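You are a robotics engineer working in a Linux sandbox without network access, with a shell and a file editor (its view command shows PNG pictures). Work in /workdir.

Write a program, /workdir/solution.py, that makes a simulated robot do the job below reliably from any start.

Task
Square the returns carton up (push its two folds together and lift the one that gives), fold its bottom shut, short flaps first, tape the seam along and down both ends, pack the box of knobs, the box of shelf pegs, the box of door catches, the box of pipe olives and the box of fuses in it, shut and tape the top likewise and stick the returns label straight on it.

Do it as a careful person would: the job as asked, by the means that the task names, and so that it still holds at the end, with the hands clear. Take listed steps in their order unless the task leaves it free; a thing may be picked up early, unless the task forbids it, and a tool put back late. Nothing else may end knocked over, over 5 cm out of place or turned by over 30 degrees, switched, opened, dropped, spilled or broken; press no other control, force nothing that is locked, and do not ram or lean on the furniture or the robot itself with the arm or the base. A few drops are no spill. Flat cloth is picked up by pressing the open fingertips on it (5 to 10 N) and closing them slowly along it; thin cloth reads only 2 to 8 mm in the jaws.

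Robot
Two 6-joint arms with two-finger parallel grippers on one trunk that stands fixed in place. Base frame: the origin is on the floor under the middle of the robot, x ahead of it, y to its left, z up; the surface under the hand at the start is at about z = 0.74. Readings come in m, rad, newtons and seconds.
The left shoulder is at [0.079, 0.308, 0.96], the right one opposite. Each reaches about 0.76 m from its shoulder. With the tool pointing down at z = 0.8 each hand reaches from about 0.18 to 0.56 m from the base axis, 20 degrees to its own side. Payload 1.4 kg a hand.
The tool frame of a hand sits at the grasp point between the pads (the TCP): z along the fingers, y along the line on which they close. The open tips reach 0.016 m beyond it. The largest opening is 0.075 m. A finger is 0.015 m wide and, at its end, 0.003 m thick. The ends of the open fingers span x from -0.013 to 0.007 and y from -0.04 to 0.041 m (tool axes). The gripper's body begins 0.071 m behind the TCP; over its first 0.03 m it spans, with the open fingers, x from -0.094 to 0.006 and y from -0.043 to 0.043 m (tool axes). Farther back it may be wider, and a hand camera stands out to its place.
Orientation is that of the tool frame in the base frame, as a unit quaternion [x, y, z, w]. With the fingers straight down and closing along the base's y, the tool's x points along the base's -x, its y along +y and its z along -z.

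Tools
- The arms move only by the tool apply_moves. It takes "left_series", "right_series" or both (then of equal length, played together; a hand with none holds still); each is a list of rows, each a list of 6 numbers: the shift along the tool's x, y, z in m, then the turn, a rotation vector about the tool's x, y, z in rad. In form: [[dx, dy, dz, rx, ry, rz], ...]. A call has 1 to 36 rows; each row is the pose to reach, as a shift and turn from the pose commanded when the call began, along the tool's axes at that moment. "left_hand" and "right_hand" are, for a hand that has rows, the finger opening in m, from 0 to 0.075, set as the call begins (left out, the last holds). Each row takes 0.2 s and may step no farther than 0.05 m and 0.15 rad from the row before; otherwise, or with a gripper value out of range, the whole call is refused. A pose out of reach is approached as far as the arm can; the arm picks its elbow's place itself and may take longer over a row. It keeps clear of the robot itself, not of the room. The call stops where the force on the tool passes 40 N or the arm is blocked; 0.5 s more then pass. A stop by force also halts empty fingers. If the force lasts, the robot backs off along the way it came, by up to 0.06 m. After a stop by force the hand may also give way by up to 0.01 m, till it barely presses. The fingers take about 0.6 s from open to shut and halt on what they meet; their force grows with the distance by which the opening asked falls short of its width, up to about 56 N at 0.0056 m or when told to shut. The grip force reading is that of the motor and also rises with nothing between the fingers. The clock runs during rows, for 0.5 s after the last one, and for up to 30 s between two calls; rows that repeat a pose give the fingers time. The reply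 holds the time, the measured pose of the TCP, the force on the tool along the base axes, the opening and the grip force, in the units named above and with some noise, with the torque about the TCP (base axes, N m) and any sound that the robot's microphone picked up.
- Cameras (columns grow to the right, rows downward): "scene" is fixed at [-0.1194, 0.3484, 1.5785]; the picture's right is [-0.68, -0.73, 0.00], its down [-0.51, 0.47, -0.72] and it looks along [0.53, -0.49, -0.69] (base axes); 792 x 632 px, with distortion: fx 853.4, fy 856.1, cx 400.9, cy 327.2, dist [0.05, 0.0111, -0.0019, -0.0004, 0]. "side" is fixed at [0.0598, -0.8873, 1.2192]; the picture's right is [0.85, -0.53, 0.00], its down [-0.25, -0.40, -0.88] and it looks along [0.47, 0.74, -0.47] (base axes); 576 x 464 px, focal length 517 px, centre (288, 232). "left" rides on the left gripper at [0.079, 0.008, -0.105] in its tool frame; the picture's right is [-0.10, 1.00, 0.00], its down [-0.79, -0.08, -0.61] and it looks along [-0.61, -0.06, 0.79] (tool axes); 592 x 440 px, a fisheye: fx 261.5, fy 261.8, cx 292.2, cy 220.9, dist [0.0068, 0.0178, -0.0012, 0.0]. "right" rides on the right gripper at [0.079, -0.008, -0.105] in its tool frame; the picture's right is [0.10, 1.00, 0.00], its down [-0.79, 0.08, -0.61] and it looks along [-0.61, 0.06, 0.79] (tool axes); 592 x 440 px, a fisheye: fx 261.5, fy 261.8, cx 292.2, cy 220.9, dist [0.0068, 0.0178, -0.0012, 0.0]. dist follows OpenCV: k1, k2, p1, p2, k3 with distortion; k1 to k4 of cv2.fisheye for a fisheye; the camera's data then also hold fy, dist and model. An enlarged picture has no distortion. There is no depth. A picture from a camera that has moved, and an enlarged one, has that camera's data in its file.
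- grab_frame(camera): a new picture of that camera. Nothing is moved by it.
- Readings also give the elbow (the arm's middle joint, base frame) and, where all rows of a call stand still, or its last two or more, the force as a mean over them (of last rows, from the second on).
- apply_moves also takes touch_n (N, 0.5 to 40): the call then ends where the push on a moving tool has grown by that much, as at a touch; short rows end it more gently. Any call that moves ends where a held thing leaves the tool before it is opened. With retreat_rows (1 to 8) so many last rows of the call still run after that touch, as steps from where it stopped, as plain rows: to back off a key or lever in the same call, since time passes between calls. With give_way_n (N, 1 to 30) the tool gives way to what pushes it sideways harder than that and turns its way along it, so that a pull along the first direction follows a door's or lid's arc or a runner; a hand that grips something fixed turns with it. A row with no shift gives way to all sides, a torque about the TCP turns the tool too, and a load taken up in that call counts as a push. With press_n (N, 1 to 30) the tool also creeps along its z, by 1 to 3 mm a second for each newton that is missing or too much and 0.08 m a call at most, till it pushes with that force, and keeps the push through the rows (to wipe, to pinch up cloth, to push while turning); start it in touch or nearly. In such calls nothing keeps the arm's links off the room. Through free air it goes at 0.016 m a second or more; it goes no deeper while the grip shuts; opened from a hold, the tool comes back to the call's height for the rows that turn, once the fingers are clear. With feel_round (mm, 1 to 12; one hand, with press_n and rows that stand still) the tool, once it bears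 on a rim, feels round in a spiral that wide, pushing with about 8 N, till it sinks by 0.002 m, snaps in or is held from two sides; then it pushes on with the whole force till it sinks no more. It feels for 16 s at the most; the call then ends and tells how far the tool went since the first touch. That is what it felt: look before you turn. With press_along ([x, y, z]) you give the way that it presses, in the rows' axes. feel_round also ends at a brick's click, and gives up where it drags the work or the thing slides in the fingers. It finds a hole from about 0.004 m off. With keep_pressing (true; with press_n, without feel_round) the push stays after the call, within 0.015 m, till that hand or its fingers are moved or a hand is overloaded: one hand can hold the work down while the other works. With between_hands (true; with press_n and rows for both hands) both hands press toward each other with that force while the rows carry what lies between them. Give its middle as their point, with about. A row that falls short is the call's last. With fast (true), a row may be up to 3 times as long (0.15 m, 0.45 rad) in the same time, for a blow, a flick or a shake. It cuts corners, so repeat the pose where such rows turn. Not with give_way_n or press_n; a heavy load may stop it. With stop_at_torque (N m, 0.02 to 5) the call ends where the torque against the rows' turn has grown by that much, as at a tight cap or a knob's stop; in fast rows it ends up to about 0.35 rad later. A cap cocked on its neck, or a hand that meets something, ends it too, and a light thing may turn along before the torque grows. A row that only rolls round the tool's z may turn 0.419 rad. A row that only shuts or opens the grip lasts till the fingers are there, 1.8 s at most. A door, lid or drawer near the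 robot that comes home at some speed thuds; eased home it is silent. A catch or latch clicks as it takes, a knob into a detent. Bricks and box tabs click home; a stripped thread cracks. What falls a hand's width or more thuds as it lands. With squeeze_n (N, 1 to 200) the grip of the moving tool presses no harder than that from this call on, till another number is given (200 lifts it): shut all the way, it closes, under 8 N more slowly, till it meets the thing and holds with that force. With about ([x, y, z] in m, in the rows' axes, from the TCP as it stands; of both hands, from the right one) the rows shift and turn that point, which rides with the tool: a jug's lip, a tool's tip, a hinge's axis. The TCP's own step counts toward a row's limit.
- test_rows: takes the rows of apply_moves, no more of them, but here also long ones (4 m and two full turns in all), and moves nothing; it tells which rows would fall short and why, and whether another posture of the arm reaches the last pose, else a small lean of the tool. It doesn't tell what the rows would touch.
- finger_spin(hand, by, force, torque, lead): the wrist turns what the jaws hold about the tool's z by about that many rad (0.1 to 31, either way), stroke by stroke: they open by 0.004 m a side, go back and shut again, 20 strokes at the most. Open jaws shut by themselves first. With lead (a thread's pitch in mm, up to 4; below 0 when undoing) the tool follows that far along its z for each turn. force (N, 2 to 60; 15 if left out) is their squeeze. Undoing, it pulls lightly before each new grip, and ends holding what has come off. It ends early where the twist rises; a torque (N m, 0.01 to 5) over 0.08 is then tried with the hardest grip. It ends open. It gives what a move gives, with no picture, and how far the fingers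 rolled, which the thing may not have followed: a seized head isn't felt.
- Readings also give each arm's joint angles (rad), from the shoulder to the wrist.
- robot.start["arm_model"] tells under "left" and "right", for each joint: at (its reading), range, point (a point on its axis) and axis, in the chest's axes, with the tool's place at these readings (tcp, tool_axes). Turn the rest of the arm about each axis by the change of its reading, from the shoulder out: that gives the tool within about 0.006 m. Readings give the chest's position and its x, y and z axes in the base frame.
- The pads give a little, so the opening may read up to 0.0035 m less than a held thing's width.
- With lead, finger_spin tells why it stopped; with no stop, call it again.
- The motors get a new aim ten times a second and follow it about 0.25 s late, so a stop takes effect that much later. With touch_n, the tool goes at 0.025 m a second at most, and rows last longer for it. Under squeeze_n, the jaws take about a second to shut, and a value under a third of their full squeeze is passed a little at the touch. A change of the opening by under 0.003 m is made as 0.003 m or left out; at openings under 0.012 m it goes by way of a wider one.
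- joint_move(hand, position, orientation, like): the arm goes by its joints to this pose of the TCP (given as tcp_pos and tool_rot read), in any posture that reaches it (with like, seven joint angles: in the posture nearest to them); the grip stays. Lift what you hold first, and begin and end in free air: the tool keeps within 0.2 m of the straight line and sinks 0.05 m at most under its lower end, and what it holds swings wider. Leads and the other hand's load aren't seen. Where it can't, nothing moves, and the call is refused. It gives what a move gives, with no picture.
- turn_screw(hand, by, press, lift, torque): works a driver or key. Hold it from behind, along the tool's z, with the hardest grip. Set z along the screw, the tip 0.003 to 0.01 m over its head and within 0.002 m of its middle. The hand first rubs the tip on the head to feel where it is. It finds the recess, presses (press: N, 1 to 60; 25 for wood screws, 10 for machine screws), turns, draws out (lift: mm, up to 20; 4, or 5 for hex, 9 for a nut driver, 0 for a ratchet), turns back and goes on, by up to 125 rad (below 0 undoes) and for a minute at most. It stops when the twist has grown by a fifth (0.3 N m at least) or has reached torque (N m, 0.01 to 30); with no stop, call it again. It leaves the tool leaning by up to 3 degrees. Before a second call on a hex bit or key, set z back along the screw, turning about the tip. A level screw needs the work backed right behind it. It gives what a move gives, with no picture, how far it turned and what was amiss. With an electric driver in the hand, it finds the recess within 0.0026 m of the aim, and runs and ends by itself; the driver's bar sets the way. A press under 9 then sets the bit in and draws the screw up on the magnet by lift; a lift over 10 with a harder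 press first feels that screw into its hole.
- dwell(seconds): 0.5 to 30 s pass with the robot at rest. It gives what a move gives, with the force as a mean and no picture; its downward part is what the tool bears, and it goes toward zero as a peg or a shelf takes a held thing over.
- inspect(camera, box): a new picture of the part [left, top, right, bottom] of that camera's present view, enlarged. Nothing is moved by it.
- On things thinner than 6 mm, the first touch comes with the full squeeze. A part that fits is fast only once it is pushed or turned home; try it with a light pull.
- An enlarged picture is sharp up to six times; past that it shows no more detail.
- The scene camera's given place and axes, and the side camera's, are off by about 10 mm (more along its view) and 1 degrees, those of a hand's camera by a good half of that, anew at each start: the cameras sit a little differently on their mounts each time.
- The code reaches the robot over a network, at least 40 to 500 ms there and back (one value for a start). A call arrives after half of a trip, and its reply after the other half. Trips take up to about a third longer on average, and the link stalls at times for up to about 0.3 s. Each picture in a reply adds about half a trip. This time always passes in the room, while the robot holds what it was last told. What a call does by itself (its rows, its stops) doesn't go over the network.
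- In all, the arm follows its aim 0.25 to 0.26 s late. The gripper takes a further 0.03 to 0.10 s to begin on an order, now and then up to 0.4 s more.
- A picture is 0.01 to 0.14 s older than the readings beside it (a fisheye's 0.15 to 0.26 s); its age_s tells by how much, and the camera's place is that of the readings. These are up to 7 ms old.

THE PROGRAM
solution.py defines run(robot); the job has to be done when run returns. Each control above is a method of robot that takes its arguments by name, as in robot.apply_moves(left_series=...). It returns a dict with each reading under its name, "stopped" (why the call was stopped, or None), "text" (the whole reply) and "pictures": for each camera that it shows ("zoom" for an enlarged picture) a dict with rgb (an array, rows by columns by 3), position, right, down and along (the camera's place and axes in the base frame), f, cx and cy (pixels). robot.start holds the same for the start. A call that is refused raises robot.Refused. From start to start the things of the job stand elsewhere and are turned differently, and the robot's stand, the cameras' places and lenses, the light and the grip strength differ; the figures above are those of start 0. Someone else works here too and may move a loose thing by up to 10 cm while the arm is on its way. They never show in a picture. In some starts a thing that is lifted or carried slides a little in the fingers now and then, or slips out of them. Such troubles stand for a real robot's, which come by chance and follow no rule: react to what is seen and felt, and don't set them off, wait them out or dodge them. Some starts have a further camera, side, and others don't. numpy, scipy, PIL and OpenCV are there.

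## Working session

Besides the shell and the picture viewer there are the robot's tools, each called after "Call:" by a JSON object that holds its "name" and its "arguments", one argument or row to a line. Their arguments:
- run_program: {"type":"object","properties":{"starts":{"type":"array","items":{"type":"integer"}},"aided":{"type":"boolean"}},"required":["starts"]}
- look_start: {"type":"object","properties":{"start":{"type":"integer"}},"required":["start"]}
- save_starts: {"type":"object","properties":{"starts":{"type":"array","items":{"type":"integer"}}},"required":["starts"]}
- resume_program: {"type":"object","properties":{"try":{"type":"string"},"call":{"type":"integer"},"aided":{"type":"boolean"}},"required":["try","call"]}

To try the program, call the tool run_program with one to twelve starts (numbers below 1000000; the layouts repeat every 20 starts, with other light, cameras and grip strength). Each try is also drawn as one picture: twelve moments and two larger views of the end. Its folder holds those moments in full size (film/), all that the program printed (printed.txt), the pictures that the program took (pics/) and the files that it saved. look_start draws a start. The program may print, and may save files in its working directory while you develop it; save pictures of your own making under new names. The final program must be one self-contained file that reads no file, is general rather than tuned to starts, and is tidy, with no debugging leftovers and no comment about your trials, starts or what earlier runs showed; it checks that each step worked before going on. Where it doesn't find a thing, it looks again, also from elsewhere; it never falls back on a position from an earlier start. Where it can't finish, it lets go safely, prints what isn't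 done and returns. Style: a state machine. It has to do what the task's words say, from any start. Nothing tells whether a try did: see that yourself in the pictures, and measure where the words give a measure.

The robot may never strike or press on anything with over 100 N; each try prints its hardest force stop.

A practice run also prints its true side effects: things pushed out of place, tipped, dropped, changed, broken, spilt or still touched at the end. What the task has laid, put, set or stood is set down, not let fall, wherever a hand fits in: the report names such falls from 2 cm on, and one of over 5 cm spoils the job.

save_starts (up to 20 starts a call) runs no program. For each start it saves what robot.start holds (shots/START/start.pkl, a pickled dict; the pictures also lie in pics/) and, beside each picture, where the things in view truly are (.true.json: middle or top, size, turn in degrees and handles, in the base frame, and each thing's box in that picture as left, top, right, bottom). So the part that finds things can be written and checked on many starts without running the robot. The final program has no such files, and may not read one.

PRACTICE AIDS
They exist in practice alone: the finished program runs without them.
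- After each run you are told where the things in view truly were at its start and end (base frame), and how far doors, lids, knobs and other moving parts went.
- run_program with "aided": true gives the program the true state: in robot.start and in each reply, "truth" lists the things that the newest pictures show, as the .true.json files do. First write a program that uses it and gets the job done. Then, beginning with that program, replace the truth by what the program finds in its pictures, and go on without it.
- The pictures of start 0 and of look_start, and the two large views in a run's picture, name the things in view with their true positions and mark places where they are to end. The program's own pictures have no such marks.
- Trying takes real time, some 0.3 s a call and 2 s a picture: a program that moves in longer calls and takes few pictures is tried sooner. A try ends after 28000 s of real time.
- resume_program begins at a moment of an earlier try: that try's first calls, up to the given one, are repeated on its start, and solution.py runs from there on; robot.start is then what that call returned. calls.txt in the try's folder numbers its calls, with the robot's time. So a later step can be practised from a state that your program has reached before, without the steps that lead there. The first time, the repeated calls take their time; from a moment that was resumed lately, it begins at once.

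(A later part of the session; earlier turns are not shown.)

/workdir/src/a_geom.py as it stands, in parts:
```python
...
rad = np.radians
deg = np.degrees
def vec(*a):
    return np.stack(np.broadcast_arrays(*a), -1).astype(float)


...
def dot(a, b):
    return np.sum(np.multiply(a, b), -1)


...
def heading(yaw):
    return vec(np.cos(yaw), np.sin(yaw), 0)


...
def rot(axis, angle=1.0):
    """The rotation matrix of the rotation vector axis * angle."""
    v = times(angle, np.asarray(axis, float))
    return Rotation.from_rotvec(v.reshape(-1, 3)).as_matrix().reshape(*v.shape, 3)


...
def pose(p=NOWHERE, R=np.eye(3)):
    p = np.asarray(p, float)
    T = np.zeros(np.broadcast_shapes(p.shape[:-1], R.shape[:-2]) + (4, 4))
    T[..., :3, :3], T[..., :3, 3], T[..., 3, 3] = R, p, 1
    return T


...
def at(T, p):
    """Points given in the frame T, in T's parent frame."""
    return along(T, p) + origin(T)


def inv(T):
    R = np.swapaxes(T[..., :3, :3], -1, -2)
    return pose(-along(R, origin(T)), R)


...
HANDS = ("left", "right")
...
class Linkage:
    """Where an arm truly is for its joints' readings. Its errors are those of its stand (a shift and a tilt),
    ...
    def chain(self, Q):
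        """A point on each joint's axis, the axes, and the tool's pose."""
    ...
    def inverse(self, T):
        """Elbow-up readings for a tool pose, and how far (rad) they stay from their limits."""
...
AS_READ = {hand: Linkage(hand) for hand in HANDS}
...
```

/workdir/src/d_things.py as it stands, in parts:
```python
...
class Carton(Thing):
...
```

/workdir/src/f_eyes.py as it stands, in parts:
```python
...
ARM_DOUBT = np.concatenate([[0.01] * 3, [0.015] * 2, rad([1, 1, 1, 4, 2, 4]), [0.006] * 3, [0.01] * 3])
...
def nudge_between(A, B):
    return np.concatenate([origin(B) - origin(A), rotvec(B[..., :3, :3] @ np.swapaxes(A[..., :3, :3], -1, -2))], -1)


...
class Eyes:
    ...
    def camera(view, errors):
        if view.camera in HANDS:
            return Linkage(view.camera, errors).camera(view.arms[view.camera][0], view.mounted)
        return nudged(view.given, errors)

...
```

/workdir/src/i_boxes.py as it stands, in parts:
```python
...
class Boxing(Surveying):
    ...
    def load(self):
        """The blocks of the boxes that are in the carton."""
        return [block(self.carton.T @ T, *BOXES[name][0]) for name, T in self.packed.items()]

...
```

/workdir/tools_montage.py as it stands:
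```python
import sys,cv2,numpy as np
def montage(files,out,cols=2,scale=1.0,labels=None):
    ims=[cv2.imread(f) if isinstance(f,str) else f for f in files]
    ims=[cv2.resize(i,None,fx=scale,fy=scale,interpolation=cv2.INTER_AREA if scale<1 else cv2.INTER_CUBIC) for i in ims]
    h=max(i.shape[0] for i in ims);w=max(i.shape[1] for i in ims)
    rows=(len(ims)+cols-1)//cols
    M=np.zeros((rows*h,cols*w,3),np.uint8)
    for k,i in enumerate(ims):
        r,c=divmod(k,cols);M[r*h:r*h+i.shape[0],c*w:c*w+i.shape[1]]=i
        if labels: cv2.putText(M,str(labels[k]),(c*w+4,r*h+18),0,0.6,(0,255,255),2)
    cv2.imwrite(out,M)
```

```bash
cd /workdir && ls *.pkl tmp/*.pkl; cat tmp/c2.py | head -60; cat tmp/c1.py | head -50; cat old/exp/e32.py
```

```text
tmp/cal_fits.pkl
tmp/guns.pkl
tmp/tones.pkl
from c1 import *
F=pickle.load(open('/workdir/tmp/cal_fits.pkl','rb'))
Lam=np.diag(1/vec(*[0.01]*3,*[0.05]*3)**2)
def grav(h,q):
    pts,T=skeleton(h,q);sh,el,wr,ce=pts
    across=heading(q[0]+math.pi/2);ax=[Z,across,across,across,T[:3,:3]@rot(Z,-q[5])[:,0],T[:3,2]];org=[SHOULDER[h],sh,el,wr,ce,ce]
    M=[(1.4,(sh+el)/2,1),(1.0,(el+wr)/2,2),(0.45,(wr+ce)/2,3),(0.4,at(T,(-0.044,0,-0.15)),4),(0.6,at(T,(-0.044,0,-0.085)),5),(0.06,at(T,(0.07,0,-0.11)),5)]
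    return np.array([sum(np.cross(p-org[j],-9.81*m*Z)@ax[j] for m,p,l in M if l>=j) for j in range(6)])
def rows(r):
    h=r['h'];J=jacobian(h,r['q']);R=r['tool'][:3,:3];c=r['given'][:3,3]-r['tool'][:3,3]
    # mount shift (tool axes), mount turn about camera
    Jm=np.zeros((6,6));Jm[:3,:3]=R;Jm[3:,3:]=R;Jm[:3,3:]=np.array([np.cross(R[:,k],-c) for k in range(3)]).T
    return J,Jm,grav(h,r['q'])
def solve(rs,feat,sig,floor=(0.0005,0.001)):
    A=[];N=np.diag(1/np.array(sig)**2);g=0;W=[];X_=[]
    Q=np.diag([floor[0]**2]*3+[floor[1]**2]*3)
    for r in rs:
        H=r['H']+1e-6*Lam;xm=np.linalg.solve(H,(H+Lam)@r['x']);w=np.linalg.inv(np.linalg.inv(H)+Q);a=feat(r);A.append(a);W.append(w);X_.append(xm)
    k=np.ones(len(rs))
    for it in range(8):
        Nn=N+sum(kk*a.T@w@a for kk,a,w in zip(k,A,W));g=sum(kk*a.T@w@x for kk,a,w,x in zip(k,A,W,X_));p=np.linalg.solve(Nn,g)
        chi=np.array([(x-a@p)@w@(x-a@p) for a,w,x in zip(A,W,X_)]);k=1/(1+chi/(3*np.median(chi)+5))
    return p,chi,np.sqrt(np.diag(np.linalg.inv(Nn))),[np.linalg.solve(w+Lam*4,w@(x-a@p)) for a,w,x in zip(A,W,X_)]
if __name__=='__main__':
  for s,res in F.items():
    for h in HANDS:
        rs=[r for r in res if r['h']==h and r['frac']>0.8 and r['n']>70]
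        def f0(r): J,Jm,g=rows(r);return np.hstack([J,Jm])
        def f1(r): J,Jm,g=rows(r);return np.hstack([J,Jm,J*g])
        def f2(r): J,Jm,g=rows(r);return np.hstack([J,Jm,J*np.tanh(g/0.03)])
        base=[0.05]*6+[0.005]*3+[0.01]*3
        print(s,h,len(rs))
        for f,sg in ((f0,base),(f1,base+[0.02]*6),(f2,base+[0.02]*6)):
            p,chi,sd,e=solve(rs,f,sg);e=np.array(e)
            print('  chi',np.median(chi).round(1),'q',np.degrees(p[:6]).round(1),'mount',(p[6:9]*1000).round(1),np.degrees(p[9:12]).round(1),np.degrees(p[12:]).round(2),'rms',(e[:,:3].std()*1000).round(1),np.degrees(e[:,3:].std()).round(2))
import sys;sys.path.insert(0,'/workdir')
import devlib as D, pickle, glob, time
exec(''.join(open(f).read() for f in sorted(glob.glob('/workdir/src/[a-f]_*.py'))))
np.set_printoptions(suppress=True,linewidth=200,precision=3)
def recs(f):
    out=[];f=open(f,'rb')
    while True:
        try: out.append(pickle.load(f))
        except EOFError: return out
def flat(t):
    R=rot(Z,rad(t['yaw']))@rot(X,rad(90));a=rad(2)
    return Carton(pose(vec(*t['centre'][:2],0.7436)+R@heading(a)*0.085,R),a)
def kraft(v,C):
    P=np.concatenate([at(T,np.random.default_rng(0).uniform(-0.7,0.7,(30,3))*h*(1,0,1)) for T,h in C.blocks()])
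    uv=v.project(P);ok=v.inside(uv)&~v.hidden(P,C.blocks(),0.006)
    if ok.sum()<5: return None
    k=np.median(v.read(uv[ok]),0)
    return lambda i,o: 0.1+0.9*np.exp(-0.5*(((i-k)/(0.4,0.06,0.09))**2).sum(-1))
def fitcam(v,C,sig,tool=None):
    # nudge about the point tool
    pv=v.given[:3,3] if tool is None else tool
    def cam(x): return pose(pv+x[:3],rot(x[3:]))@pose(-pv)@v.given
    x=np.zeros(6);cov=np.diag(sig**2)
    for it,st in enumerate((60,12,1)):
        v.T=cam(x);O=Outline(v,C)
        if len(O.uv)<30: return None
        lk=kraft(v,C)
        if lk is None: return None
        P=O.points(C.blocks())
        J=np.column_stack([((v.project(P,cam(x+1e-5*e))-O.uv)*O.normal).sum(1)/1e-5 for e in np.eye(6)])
        reach=3*np.sqrt(((J@cov)*J).sum(1))*(1,0.4,0.1)[it]
        pl,w=O.steps(v,reach,lk)
        d,H,met=consensus(J,pl,w,np.hypot(0.6,0.0008*O.scale),-x,cov,st)
        x=x+d
    v.T=cam(x)
    return x,H,met,O
def draw(v,C,met=None):
    O=Outline(v,C);im=v.rgb.copy()
    for i,p in enumerate(O.uv): cv2.circle(im,tuple((p*16).astype(int)),14,(0,255,0),-1,cv2.LINE_AA,4)
    return im
def screen(r,own):
    B=[]
    for h in HANDS:
        m,rr=balls_of(h,joints_of(h,r[h+'_joint angles']),r[h+'_gripper_width']);b=np.column_stack([m[0],rr])
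        B.append(np.delete(b,[16,17,18],0) if h==own else b)
    return np.vstack(B)
if __name__=='__main__':
  out={}
  for s in (5,25,2,47):
    C=flat(D.truth(s%20)['returns carton']);ims=[];res=[]
def run(robot):
    A=Arms(robot);rng=np.random.default_rng(1)
    A.room.things['stuff']=[block(pose((0.6,0,0.77)),1,2,0.1),block(pose((0.85,-0.3,0.9)),0.44,0.7,0.34)]
    park={'left':pose((0.15,0.62,1.0),aimed(1.3,0.4)),'right':pose((0.15,-0.62,1.0),aimed(-1.3,0.4))}
    for h in HANDS: A.travel(h,park[h])
    A.picture('scene')
    for x in (0.35,0.6):
        for y in (-0.6,-0.3,0,0.25):
            try: zoom_at(A,'scene',(x,y,0.74),0.32)
            except Exception as e: note('zoom',e)
    for h in HANDS:
        Q=[]
        while len(Q)<26:
            q=rng.uniform(JOINT_LOW+0.12,JOINT_HIGH-0.12);T=forward(h,q)
            c=at(T,(0.079,0,-0.105));d=T[:3,:3]@vec(-0.45,0,0.89)
            if d[2]>-0.35 or T[2,3]>1.02 or not 0.25<T[0,3]<0.55 or inverse(h,T)[1]<0.1: continue
            p=c+d*(TABLE-c[2])/d[2]
            if not(0.35<p[0]<0.65 and -0.62<p[1]<0.2) or A.rate(h,[T])<0.011 or A.clearance(h,q)[0]<0.03: continue
            Q.append(q)
        while Q:
            i=int(np.argmin([np.abs(q-A.joints[h]).max() for q in Q]));q=Q.pop(i)
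            try: A.travel(h,forward(h,q),speed=0.24)
            except Trouble as e: note(e);continue
            p=A.picture(h)
            with open('cal.pkl','ab') as f: pickle.dump(dict(hand=h,pic=p,reply={k:v for k,v in A.reply.items() if k!='pictures'},truth=A.truth),f)
        A.travel(h,park[h])ls: cannot access '*.pkl': No such file or directory
```

```bash
cd /workdir && cat > tmp/k1.py <<'E'
from rv import *
import devlib as D
def recs(f):
    out=[];f=open(f,'rb')
    while True:
        try: out.append(pickle.load(f))
        except EOFError: return out
def flat(t):
    R=rot(Z,rad(t['yaw']))@rot(X,rad(90));a=rad(2)
    return Carton(pose(vec(*t['centre'][:2],0.7436)+R@heading(a)*0.085,R),a)
F=pickle.load(open('tmp/cal_fits.pkl','rb'))
print(F.keys(),{k:np.shape(v) for k,v in F[5][0].items()})
MASS=[(1.4,1,2,1),(1.0,2,3,2),(0.45,3,4,3)]
def grav(L,Q):
    P,A,T=L.chain(Q)
    M=[(m,(P[...,a,:]+P[...,b,:])/2,l) for m,a,b,l in MASS]+[(0.4,at(T,(-0.044,0,-0.15)),4),(0.6,at(T,(-0.044,0,-0.085)),5),(0.06,at(T,(0.07,0,-0.11)),5)]
    return sum(dot(np.cross(p[...,None,:]-P,-9.81*m*Z),A)*(np.arange(6)<=l) for m,p,l in M)
Lam=np.diag(1/vec(*[0.01]*3,*[0.05]*3)**2)
def rows(r):
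    h=r['h'];q=AS_READ[h].inverse(r['tool'])[0];mounted=inv(r['tool'])@r['given']
    def cam(e): return Linkage(h,e).camera(q,mounted)@inv(mounted)
    J=np.array([nudge_between(cam(np.zeros(17)),cam(1e-5*e))/1e-5 for e in np.eye(17)]).T
    return J,grav(AS_READ[h],q),q
def solve(rs,feat,sig,floor=(0.0005,0.001)):
    A=[];N=np.diag(1/np.array(sig)**2);W=[];X_=[]
    Q=np.diag([floor[0]**2]*3+[floor[1]**2]*3)
    for r in rs:
        H=r['H']+1e-6*Lam;xm=np.linalg.solve(H,(H+Lam)@r['x']);w=np.linalg.inv(np.linalg.inv(H)+Q);A.append(feat(*r['rows']));W.append(w);X_.append(xm)
    k=np.ones(len(rs))
    for it in range(8):
        Nn=N+sum(kk*a.T@w@a for kk,a,w in zip(k,A,W));g=sum(kk*a.T@w@x for kk,a,w,x in zip(k,A,W,X_));p=np.linalg.solve(Nn,g)
        chi=np.array([(x-a@p)@w@(x-a@p) for a,w,x in zip(A,W,X_)]);k=1/(1+chi/(3*np.median(chi)+5))
    return p,chi,np.sqrt(np.diag(np.linalg.inv(Nn)))
if __name__=='__main__':
  for s,res in F.items():
    for h in HANDS:
        rs=[r for r in res if r['h']==h and r['frac']>0.8 and r['n']>70]
        for r in rs: r['rows']=rows(r)
        G=np.array([r['rows'][1] for r in rs])
        print(s,h,len(rs),G.min(0).round(1),G.max(0).round(1))
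        for nm,f,sg in (('base',lambda J,g,q:J,[]),('grav',lambda J,g,q:np.hstack([J,(J[:,5:11]*g)[:,1:5]]),[0.02]*4),('sign',lambda J,g,q:np.hstack([J,(J[:,5:11]*np.tanh(g/0.05))[:,3:6]]),[0.02]*3),('scale',lambda J,g,q:np.hstack([J,(J[:,5:11]*q)]),[0.02]*6)):
            p,chi,sd=solve(rs,f,np.append(ARM_DOUBT,sg))
            print(f'  {nm} chi {np.median(chi):.1f}',deg(p[5:11]).round(1),(1000*p[17:]).round(1),(1000*sd[17:]).round(1))
E
./py tmp/k1.py
```

```text
dict_keys([5, 25, 2, 47]) {'h': (), 'q': (6,), 'tool': (4, 4), 'given': (4, 4), 'T': (4, 4), 'x': (6,), 'H': (6, 6), 'n': (), 'frac': (), 'F': (3,)}
5 left 20 [ 0.  -0.1  3.6 -0.4 -0.6 -0. ] [ 0.  12.6  5.9  1.1  0.4  0.1]
  base chi 6.7 [ 0.5  0.9 -0.5  0.4  1.   5.3] [] []
  grav chi 6.8 [0.5 0.2 0.3 0.5 0.9 5.3] [ 0.7 -1.9  5.5  1.5] [0.2 1.2 2.5 5.3]
  sign chi 6.7 [ 0.5  1.  -0.3  0.1  0.9  5.3] [ 2.2 -1.2  1.6] [1.2 0.9 2. ]
  scale chi 5.1 [ 0.5  0.3 -0.1  1.1  0.9  5.3] [ 1.4  4.2 -1.8 -5.1 -2.3 -1.6] [1.5 3.  2.5 2.5 2.4 0.9]
5 right 20 [ 0.   0.   3.8 -0.6 -0.5 -0. ] [ 0.  11.5  6.   1.2  0.4  0.1]
  base chi 5.3 [ 0.2  0.8 -0.3  4.1 -0.  -1.9] [] []
  grav chi 4.5 [ 0.2  0.4  0.2  4.2 -0.  -2. ] [ 0.8 -2.  12.2 14.7] [0.3 1.4 2.4 3.8]
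  sign chi 3.8 [ 0.2  1.  -0.2  3.7 -0.  -2. ] [4.2 2.8 3.8] [0.7 0.9 2.1]
  scale chi 5.9 [ 0.3  1.  -0.2  5.2  0.  -1.9] [ -4.5  -5.4  -6.9 -11.9  -5.1  -0.5] [1.4 3.6 2.3 2.6 2.  0.8]
25 left 18 [ 0.   2.1  3.7 -0.4 -0.6 -0. ] [ 0.  12.7  5.9  1.1  0.4  0.1]
  base chi 7.4 [ 0.3  0.7 -0.3  0.7  0.8  5.3] [] []
  grav chi 7.7 [ 0.3  0.4 -0.2  0.7  0.8  5.2] [ 0.3 -0.2  1.3 -0.6] [0.3 1.3 2.5 5.5]
  sign chi 7.5 [ 0.3  0.9 -0.3  0.5  0.8  5.2] [2.1 0.5 4.4] [1.2 1.  2.3]
  scale chi 7.3 [ 0.5  0.  -0.2  0.9  0.6  5.3] [ 6.6  7.6  2.8  1.4  0.9 -2.3] [1.7 3.1 2.6 2.6 2.6 0.9]
25 right 21 [ 0.  -0.   3.8 -0.6 -0.5 -0. ] [ 0.  11.5  6.   1.2  0.4  0.1]
  base chi 4.5 [ 0.2  0.6 -0.2  4.2 -0.  -2.3] [] []
  grav chi 4.2 [ 0.1  0.1  0.2  4.4 -0.  -2.4] [ 0.8 -2.  11.1 12.5] [0.2 1.4 2.3 3.8]
  sign chi 2.9 [ 0.1  0.8 -0.1  3.9 -0.  -2.4] [3.8 2.7 3.3] [0.7 1.  2. ]
  scale chi 4.2 [ 0.2  0.7 -0.   5.3 -0.  -2.4] [ -3.   -4.3  -6.7 -10.9  -4.1   0.8] [1.3 3.6 2.2 2.4 2.  0.8]
2 left 17 [ 0.  -0.1  4.4 -0.3 -0.6 -0. ] [ 0.  12.6  5.9  1.1  0.4  0.1]
  base chi 27.1 [ 0.9  0.3  0.7  0.3  1.1 -0.1] [] []
  grav chi 18.1 [ 1.  -1.1  2.6 -0.1  1.1  0.1] [ 1.7 -4.6 28.2 38. ] [0.3 1.4 3.2 6.6]
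  sign chi 31.4 [0.9 0.6 0.6 0.4 1.1 0. ] [ 0.6  3.4 12.6] [1.5 1.1 2.5]
  scale chi 19.2 [ 1.1 -1.   2.2  2.9  0.8  0.3] [  2.4   0.7 -14.1 -26.1 -13.4  -7. ] [1.9 4.1 3.5 3.3 2.8 1.1]
2 right 21 [ 0.   0.   3.8 -0.5 -0.5 -0. ] [ 0.  11.5  6.   1.2  0.4  0.1]
  base chi 20.3 [ 0.1 -0.2 -0.5  4.5  0.  -1. ] [] []
  grav chi 13.0 [ 0.1 -1.  -0.2  4.4  0.  -1. ] [ 1.6  0.3 11.4 20. ] [0.2 1.3 2.6 4.2]
  sign chi 13.1 [-0.   0.3 -0.5  4.1 -0.  -1. ] [5.  4.7 0.7] [0.8 1.  1.9]
  scale chi 12.1 [ 0.2  0.3  0.7  5.4  0.  -0.9] [ -6.1 -11.  -14.4 -15.9  -5.3   2.8] [1.3 3.5 2.1 2.4 2.1 0.8]
47 left 15 [ 0.   2.2  4.4 -0.3 -0.6 -0. ] [ 0.  12.2  5.9  1.1  0.4  0.1]
  base chi 7.1 [ 0.   0.6  0.3  1.7 -1.4 -1.8] [] []
  grav chi 4.3 [ 0.2  0.4 -0.   1.2 -1.5 -1.6] [ 0.7  1.5 10.1  5.3] [0.3 1.4 2.7 6.2]
  sign chi 3.7 [-0.   1.1  0.2  1.3 -1.4 -1.9] [3.8 1.  6.4] [1.  1.5 3. ]
  scale chi 5.2 [ 0.1  0.4  1.   2.2 -1.6 -1.8] [-0.1 -3.2 -7.6 -8.3  2.7 -1.9] [2.3 3.7 3.1 3.1 2.8 1.5]
47 right 20 [ 0.  -0.   3.8 -0.6 -0.5 -0. ] [ 0.  11.5  6.   1.2  0.4  0.1]
  base chi 5.5 [ 0.4  0.6  0.   0.8 -0.9 -1.8] [] []
  grav chi 3.0 [ 0.4 -0.   0.4  0.7 -0.9 -1.8] [ 1.  -0.6 10.3 10.4] [0.2 1.4 2.4 4. ]
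  sign chi 3.7 [ 0.3  0.8 -0.   0.6 -0.9 -1.9] [4.  2.1 3.7] [0.7 1.  2. ]
  scale chi 3.9 [ 0.4  0.4  0.2  2.  -0.9 -1.8] [ -1.6  -0.3  -5.  -11.5  -3.   -0.5] [1.4 3.5 2.1 2.5 2.1 0.9]
```

```bash
cd /workdir && wc -l src/*.py && ls runs | tail -10
```

```text
   281 src/a_geom.py
   112 src/b_room.py
   268 src/c_motion.py
   220 src/d_things.py
   244 src/e_sight.py
   171 src/f_eyes.py
   263 src/g_bench.py
   127 src/h_survey.py
   200 src/i_boxes.py
   442 src/j_carton.py
   261 src/k_tape.py
   100 src/l_label.py
   122 src/m_job.py
    79 src/z_dev.py
  2890 total
046_start6
046_start8
047_start0
048_start0
049_start0
050_start0
051_start10
051_start13
051_start27
051_start5
```

```bash
cd /workdir && cat src/a_geom.py src/b_room.py
```

```text
"""Makes up the returns carton, packs it, tapes it shut and labels it.

The job is a state machine (class Job, at the end). Each state looks, acts and checks its result.
"""
import enum
import math
import pickle, re, os, glob, time  # DEV

import cv2
import numpy as np
from scipy import ndimage
from scipy.spatial.transform import Rotation


class Trouble(Exception):
    """A step did not work."""


def note(*a):  # DEV
    with open("trace.txt", "a") as f:  # DEV
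        print(*a, file=f)  # DEV


# ----------------------------------------------------------------------------
# Geometry. A pose is a 4x4 matrix in the base frame. Most functions also take arrays of their arguments.
# ----------------------------------------------------------------------------
X, Y, Z = np.eye(3)
NOWHERE = np.zeros(3)
rad = np.radians
deg = np.degrees


def vec(*a):
    return np.stack(np.broadcast_arrays(*a), -1).astype(float)


def times(s, v):
    """Vectors v scaled by numbers s."""
    return np.asarray(s, float)[..., None] * v


def norm(v):
    return np.linalg.norm(v, axis=-1)


def unit(v):
    return times(1 / (norm(v) + 1e-12), v)


def dot(a, b):
    return np.sum(np.multiply(a, b), -1)


def wrap(a, period=2 * math.pi):
    return (a + period / 2) % period - period / 2


def heading(yaw):
    return vec(np.cos(yaw), np.sin(yaw), 0)


def yaw_of(v):
    return np.arctan2(v[..., 1], v[..., 0])


def choices(*options):
    """Every combination of some lists of numbers, as one column for each list."""
    return [column.reshape(-1, 1) for column in np.meshgrid(*options, indexing="ij")]


def rot(axis, angle=1.0):
    """The rotation matrix of the rotation vector axis * angle."""
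    v = times(angle, np.asarray(axis, float))
    return Rotation.from_rotvec(v.reshape(-1, 3)).as_matrix().reshape(*v.shape, 3)


def rotvec(R):
    return Rotation.from_matrix(R.reshape(-1, 3, 3)).as_rotvec().reshape(R.shape[:-1])


def columns(*vectors):
    return np.stack(np.broadcast_arrays(*vectors), -1)


def pose(p=NOWHERE, R=np.eye(3)):
    p = np.asarray(p, float)
    T = np.zeros(np.broadcast_shapes(p.shape[:-1], R.shape[:-2]) + (4, 4))
    T[..., :3, :3], T[..., :3, 3], T[..., 3, 3] = R, p, 1
    return T


def origin(T):
    return T[..., :3, 3]


def axis(T, i):
    return T[..., :3, i]


def along(T, v):
    """Directions given in the frame T, in T's parent frame."""
    return (T[..., :3, :3] @ np.asarray(v, float)[..., None])[..., 0]


def at(T, p):
    """Points given in the frame T, in T's parent frame."""
    return along(T, p) + origin(T)


def inv(T):
    R = np.swapaxes(T[..., :3, :3], -1, -2)
    return pose(-along(R, origin(T)), R)


def lying(x, y, z, yaw):
    return pose(vec(x, y, z), rot(Z, yaw))


def level(T, z):
    """A pose set level at some height, with the heading of its x."""
    return lying(*origin(T)[:2], z, yaw_of(axis(T, 0)))


def shifted(T, d):
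    return pose(origin(T) + d, T[..., :3, :3])


def raised(T, height):
    return shifted(T, times(height, Z))


def backed(T, by):
    """A tool drawn back along its fingers."""
    return shifted(T, -times(by, axis(T, 2)))


def nudged(T, by):
    """A pose shifted by three numbers and turned about its origin by three more, all along the base's axes."""
    return pose(origin(T) + by[:3], rot(by[3:6]) @ T[..., :3, :3])


def between(A, B, s):
    turn = rotvec((inv(A) @ B)[..., :3, :3])
    return pose(origin(A) + times(s, origin(B) - origin(A)), A[..., :3, :3] @ rot(turn, s))


def gap(A, B):
    """Distance and angle between poses."""
    c = (np.sum(A[..., :3, :3] * B[..., :3, :3], (-1, -2)) - 1) / 2
    return norm(origin(A) - origin(B)), np.arccos(np.clip(c, -1, 1))


def chained(*poses):
    """Poses and rows of poses, as one row. With columns of choices, one row for each choice."""
    poses = [T if T.ndim > 2 else T[None] for T in poses]
    lead = np.broadcast_shapes(*(T.shape[:-3] for T in poses))
    return np.concatenate([np.broadcast_to(T, lead + T.shape[-3:]) for T in poses], -3)


def axes(z, x=None, y=None):
    """Tool axes with the fingers along z and x (or y) as near as can be to the one given."""
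    z = unit(z)
    y = unit(np.cross(z, np.cross(y, z) if x is None else x))
    return columns(np.cross(y, z), y, z)


def aimed(yaw, lean, roll=0.0):
    """Tool axes that point down, lean out toward yaw and are rolled about the fingers."""
    return rot(Z, yaw) @ rot(Y, math.pi - lean) @ rot(Z, roll)


# ----------------------------------------------------------------------------
# The arms' kinematics. Joints: yaw, shoulder, elbow, wrist pitch, wrist yaw, roll,
# counted alike for both arms.
# ----------------------------------------------------------------------------
HANDS = ("left", "right")
OTHER = {"left": "right", "right": "left"}
SHOULDER = {"left": vec(0.06, 0.3, 0.96), "right": vec(0.06, -0.3, 0.96)}
SHOULDER_OUT, UPPER_ARM, FOREARM, FOREARM_BEND, WRIST_LINK = 0.02, 0.264, 0.2522, 0.2401, 0.074
WRIST_TO_TCP = vec(0.044, 0, 0.1663)
JOINT_LOW = vec(-2.58, -1.535, 0.34, -1.535, -1.42, -2.059)
JOINT_HIGH = vec(2.58, 2.059, 3.054, 1.535, 1.42, 2.059)
STIFFNESS = vec(80, 80, 80, 10, 10, 10)
FRICTION_LAG = vec(4, 10, 10, 7, 7, 5) / 1000
OPEN = 0.075
TIP = vec(0, 0, 0.016)
HAND_CAMERA = pose((0.079, 0, -0.105), axes(vec(-0.61, 0, 0.79), x=Y))

HAND_BALLS = np.array([(-0.044, 0, -0.166, 0.036), (-0.044, 0, -0.128, 0.034), (-0.044, 0, -0.092, 0.036),
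                       (0.085, 0, -0.115, 0.022), (0.05, 0, -0.11, 0.011), (0.02, 0, -0.105, 0.011)]
                      + [(x, y, -0.083, 0.02) for x in (-0.076, -0.012) for y in (-0.026, 0.026)])
FINGER_BALLS = np.repeat([(-0.052, 0.01, -0.056, 0.018), (-0.032, 0.008, -0.036, 0.014), (-0.01, 0.01, -0.052, 0.016),
                          (-0.008, 0.007, -0.026, 0.012), (-0.006, 0.004, -0.006, 0.009), (-0.003, 0.002, 0.009, 0.007)],
                         2, axis=0)
UPPER, FORE, BODY, CAMERA, FINGERS, TIPS = (slice(*s) for s in ((0, 6), (6, 11), (13, 23), (16, 19), (23, 35), (29, 35)))
NO_BALLS = np.zeros((0, 4))


class Linkage:
    """Where an arm truly is for its joints' readings. Its errors are those of its stand (a shift and a tilt),
    of its six readings, and of its camera's mount (a shift and a turn along the tool's axes)."""

    def __init__(self, hand, errors=np.zeros(17)):
        self.base = pose(SHOULDER[hand] + errors[:3], rot((*errors[3:5], 0)))
        self.offset, self.mount = errors[5:11], errors[11:]

    def chain(self, Q):
        """A point on each joint's axis, the axes, and the tool's pose."""
        q = np.moveaxis(Q + self.offset, -1, 0)
        B = self.base[:3, :3]
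        out, across, up = heading(q[0]) @ B.T, heading(q[0] + math.pi / 2) @ B.T, B[:, 2]

        def link(angle):
            return times(np.sin(angle), out) + times(np.cos(angle), up)

        pitch = q[1] + q[2] + q[3]
        shoulder = origin(self.base) + SHOULDER_OUT * out
        elbow = shoulder + UPPER_ARM * link(q[1])
        wrist = elbow + FOREARM * link(q[1] + q[2] - FOREARM_BEND)
        ahead, under = link(pitch), link(pitch + math.pi / 2)
        centre = wrist + WRIST_LINK * ahead
        z = times(np.cos(q[4]), ahead) - times(np.sin(q[4]), across)
        side = np.cross(z, under)
        x = times(np.cos(q[5]), under) + times(np.sin(q[5]), side)
        R = columns(x, np.cross(z, x), z)
        points = np.stack(np.broadcast_arrays(origin(self.base), shoulder, elbow, wrist, centre, centre), -2)
        turns = np.stack(np.broadcast_arrays(up, across, across, across, under, z), -2)
        return points, turns, pose(centre + R @ WRIST_TO_TCP, R)

    def forward(self, Q):
        return self.chain(Q)[2]

    def torques(self, Q, wrench):
        """The joints' torques for a force and a torque at the TCP."""
        points, turns, T = self.chain(Q)
        force, torque = wrench[..., None, :3], wrench[..., None, 3:]
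        return dot(turns, torque + np.cross(origin(T)[..., None, :] - points, force))

    def inverse(self, T):
        """Elbow-up readings for a tool pose, and how far (rad) they stay from their limits."""
        T = inv(self.base) @ T
        cx, cy, cz = np.moveaxis(at(T, -WRIST_TO_TCP), -1, 0)
        yaw = np.arctan2(cy, cx)
        out = times(np.cos(yaw), T[..., 0, :3]) + times(np.sin(yaw), T[..., 1, :3])
        across = times(np.cos(yaw), T[..., 1, :3]) - times(np.sin(yaw), T[..., 0, :3])
        pitch = (np.arctan2(out[..., 2], T[..., 2, 2]) + 0.5) % (2 * math.pi) - 0.5
        r = np.hypot(cx, cy) - SHOULDER_OUT - WRIST_LINK * np.sin(pitch)
        h = cz - WRIST_LINK * np.cos(pitch)
        cos_bend = (r * r + h * h - UPPER_ARM ** 2 - FOREARM ** 2) / (2 * UPPER_ARM * FOREARM)
        bend = np.arccos(np.clip(cos_bend, -1, 1))
        upper = np.arctan2(r, h) - np.arctan2(FOREARM * np.sin(bend), UPPER_ARM + FOREARM * np.cos(bend))
        Q = vec(yaw, upper, bend + FOREARM_BEND, pitch - upper - bend - FOREARM_BEND,
                np.arcsin(np.clip(-across[..., 2], -1, 1)), np.arctan2(across[..., 0], across[..., 1])) - self.offset
        spare = np.minimum(Q - JOINT_LOW, JOINT_HIGH - Q)
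        spare[..., 2] = np.minimum(spare[..., 2], 4 * (0.995 - cos_bend))
        return Q, spare.min(-1)

    def camera(self, Q, mounted=HAND_CAMERA):
        return self.forward(Q) @ nudged(mounted, self.mount)

    def balls(self, Q, width, held=NO_BALLS):
        """Middles and radii of the balls that stand for the arm and for what it holds."""
        points, turns, T = self.chain(Q)
        shoulder, elbow, wrist, centre = np.moveaxis(points[..., 1:5, :], -2, 0)
        under = turns[..., 4, :]
        fingers = FINGER_BALLS + (0, width / 2, 0, 0)
        fingers[1::2, 1] *= -1
        tool = np.vstack([HAND_BALLS, fingers, held])
        arm = [shoulder + (elbow - shoulder) * s for s in np.linspace(0, 1, 6)]
        arm += [elbow + (wrist - elbow) * s for s in np.linspace(0.2, 1, 5)]
        arm += [centre - 0.062 * under, (wrist + centre) / 2 - 0.03 * under]
        middles = [np.stack(arm, -2), origin(T)[..., None, :] + tool[:, :3] @ np.swapaxes(T[..., :3, :3], -1, -2)]
        return np.concatenate(middles, -2), np.concatenate([[0.042] * 6, [0.038] * 5, [0.036] * 2, tool[:, 3]])


AS_READ = {hand: Linkage(hand) for hand in HANDS}


def tip_at(p, R):
    """The tool's pose with its fingertips at p."""
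    return pose(p - R @ TIP, R)


# ----------------------------------------------------------------------------
# Keeping clear. The arms are chains of balls, the things in the room are blocks.
# ----------------------------------------------------------------------------
TABLE = 0.74


def block(T, *size):
    """A block round the origin of T."""
    return T, vec(*size) / 2


def corners(blocks):
    signs = np.hstack(choices(*[(-1, 1)] * 3))
    return np.concatenate([at(T, signs * half) for T, half in blocks])


def spread(blocks):
    """Twenty-five points across the middle of each block."""
    return np.concatenate([at(T, np.hstack(choices(*[np.linspace(-1, 1, 5)] * 2, [0])) * half) for T, half in blocks])


FIXTURES = {"robot": [block(pose((0.03, 0, 0.6)), 0.265, 0.92, 0.6), block(pose((-0.05, 0, 1.2)), 0.1, 0.1, 1)],
            "table": [block(pose((0.7, 0, TABLE - 0.1)), 1.2, 3, 0.2)]}


def off_blocks(P, blocks):
    """Distance from points to the nearest of some blocks, below zero inside."""
    flat = P.reshape(-1, 3).T
    least = np.full(flat.shape[1], 1.0)
    for T, half in blocks:
        d = np.abs(T[:3, :3].T @ (flat - T[:3, 3:])) - half[:, None]
        out = np.maximum(d, 0)
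        least = np.minimum(least, np.sqrt((out * out).sum(0)) + np.minimum(d.max(0), 0))
    return least.reshape(P.shape[:-1])


def off_balls(P, radii, middles, sizes):
    """For each posture, the least gap between two sets of balls."""
    square = dot(P, P)[..., None] + dot(middles, middles)[..., None, :] - 2 * P @ np.swapaxes(middles, -1, -2)
    return (np.sqrt(np.maximum(square, 0)) - radii[:, None] - sizes).min((-1, -2))


def gaps_of(balls, solid, touched=(), gripped=(), other=None):
    """The least gap of an arm in each posture, to itself, to blocks and to other balls. The fingertips and
    what they hold may meet the blocks that are touched, the whole fingers those that are gripped."""
    P, radii = balls
    first = FORE.start - 3
    least = off_balls(P[..., BODY.start:, :], radii[BODY.start:], P[..., :4, :], radii[:4])
    for blocks, last in ((solid, None), (touched, TIPS.start), (gripped, FINGERS.start)):
        if len(blocks):
            least = np.minimum(least, (off_blocks(P[..., first:last, :], blocks) - radii[first:last]).min(-1))
    if len(radii) > FINGERS.stop:
        held, arm = slice(FINGERS.stop, None), slice(FORE.stop)
        least = np.minimum(least, off_balls(P[..., held, :], radii[held], P[..., arm, :], radii[arm]))
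    if other is not None:
        least = np.minimum(least, off_balls(P, radii, *other))
    return least


def joint_line(a, b, step=0.04):
    return np.linspace(a, b, 2 + int(np.abs(b - a).max() / step))


def joint_distance(a, b):
    return norm((a - b) * (1, 1, 0.8, 0.5, 0.4, 0.25))


def route(start, goal, gaps, margin):
    """Postures along a way through joint space that keeps the margin, but for near its two ends; or None."""
    ends = np.array([start, goal])
    at_ends = np.minimum(gaps(ends) - 0.002, margin)
    rng = np.random.default_rng(0)

    def free(a, b):
        Q = joint_line(a, b)
        need = np.minimum(margin, (at_ends + 0.06 * joint_distance(Q[:, None], ends)).min(1))
        return bool((gaps(Q) >= need).all())

    def branch(tree, i):
        return [] if i < 0 else branch(tree, tree[1][i]) + [tree[0][i]]

    def shortened(way):
        for _ in range(40):
            if len(way) < 3:
                break
            i, j = np.sort(rng.choice(len(way) - 1, 2, replace=False))
            a, b = (way[k] + (way[k + 1] - way[k]) * rng.choice([0, rng.random(), 1]) for k in (i, j))
            if free(a, b):
                way = way[:i + 1] + [a, b] + way[j + 1:]
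                way = [q for k, q in enumerate(way) if k == 0 or joint_distance(q, way[k - 1]) > 1e-9]
        return np.concatenate([[start]] + [joint_line(a, b)[1:] for a, b in zip(way, way[1:])])

    if free(start, goal):
        return joint_line(start, goal)
    trees = [([start], [-1]), ([goal], [-1])]
    for turn in range(900):
        grown, other = trees[turn % 2], trees[1 - turn % 2]
        wish = ends[rng.integers(2)] + rng.normal(size=6) * rng.choice([0.15, 0.4, 0.9])
        wish = np.clip(wish, JOINT_LOW + 0.08, JOINT_HIGH - 0.08)
        i = int(np.argmin(joint_distance(np.array(grown[0]), wish)))
        new = grown[0][i] + (wish - grown[0][i]) * min(1.0, 0.4 / joint_distance(wish, grown[0][i]))
        if not free(grown[0][i], new):
            continue
        grown[0].append(new)
        grown[1].append(i)
        j = int(np.argmin(joint_distance(np.array(other[0]), new)))
        if free(new, other[0][j]):
            way = branch(grown, len(grown[0]) - 1) + branch(other, j)[::-1]
            return shortened(way if turn % 2 == 0 else way[::-1])
    return None
```

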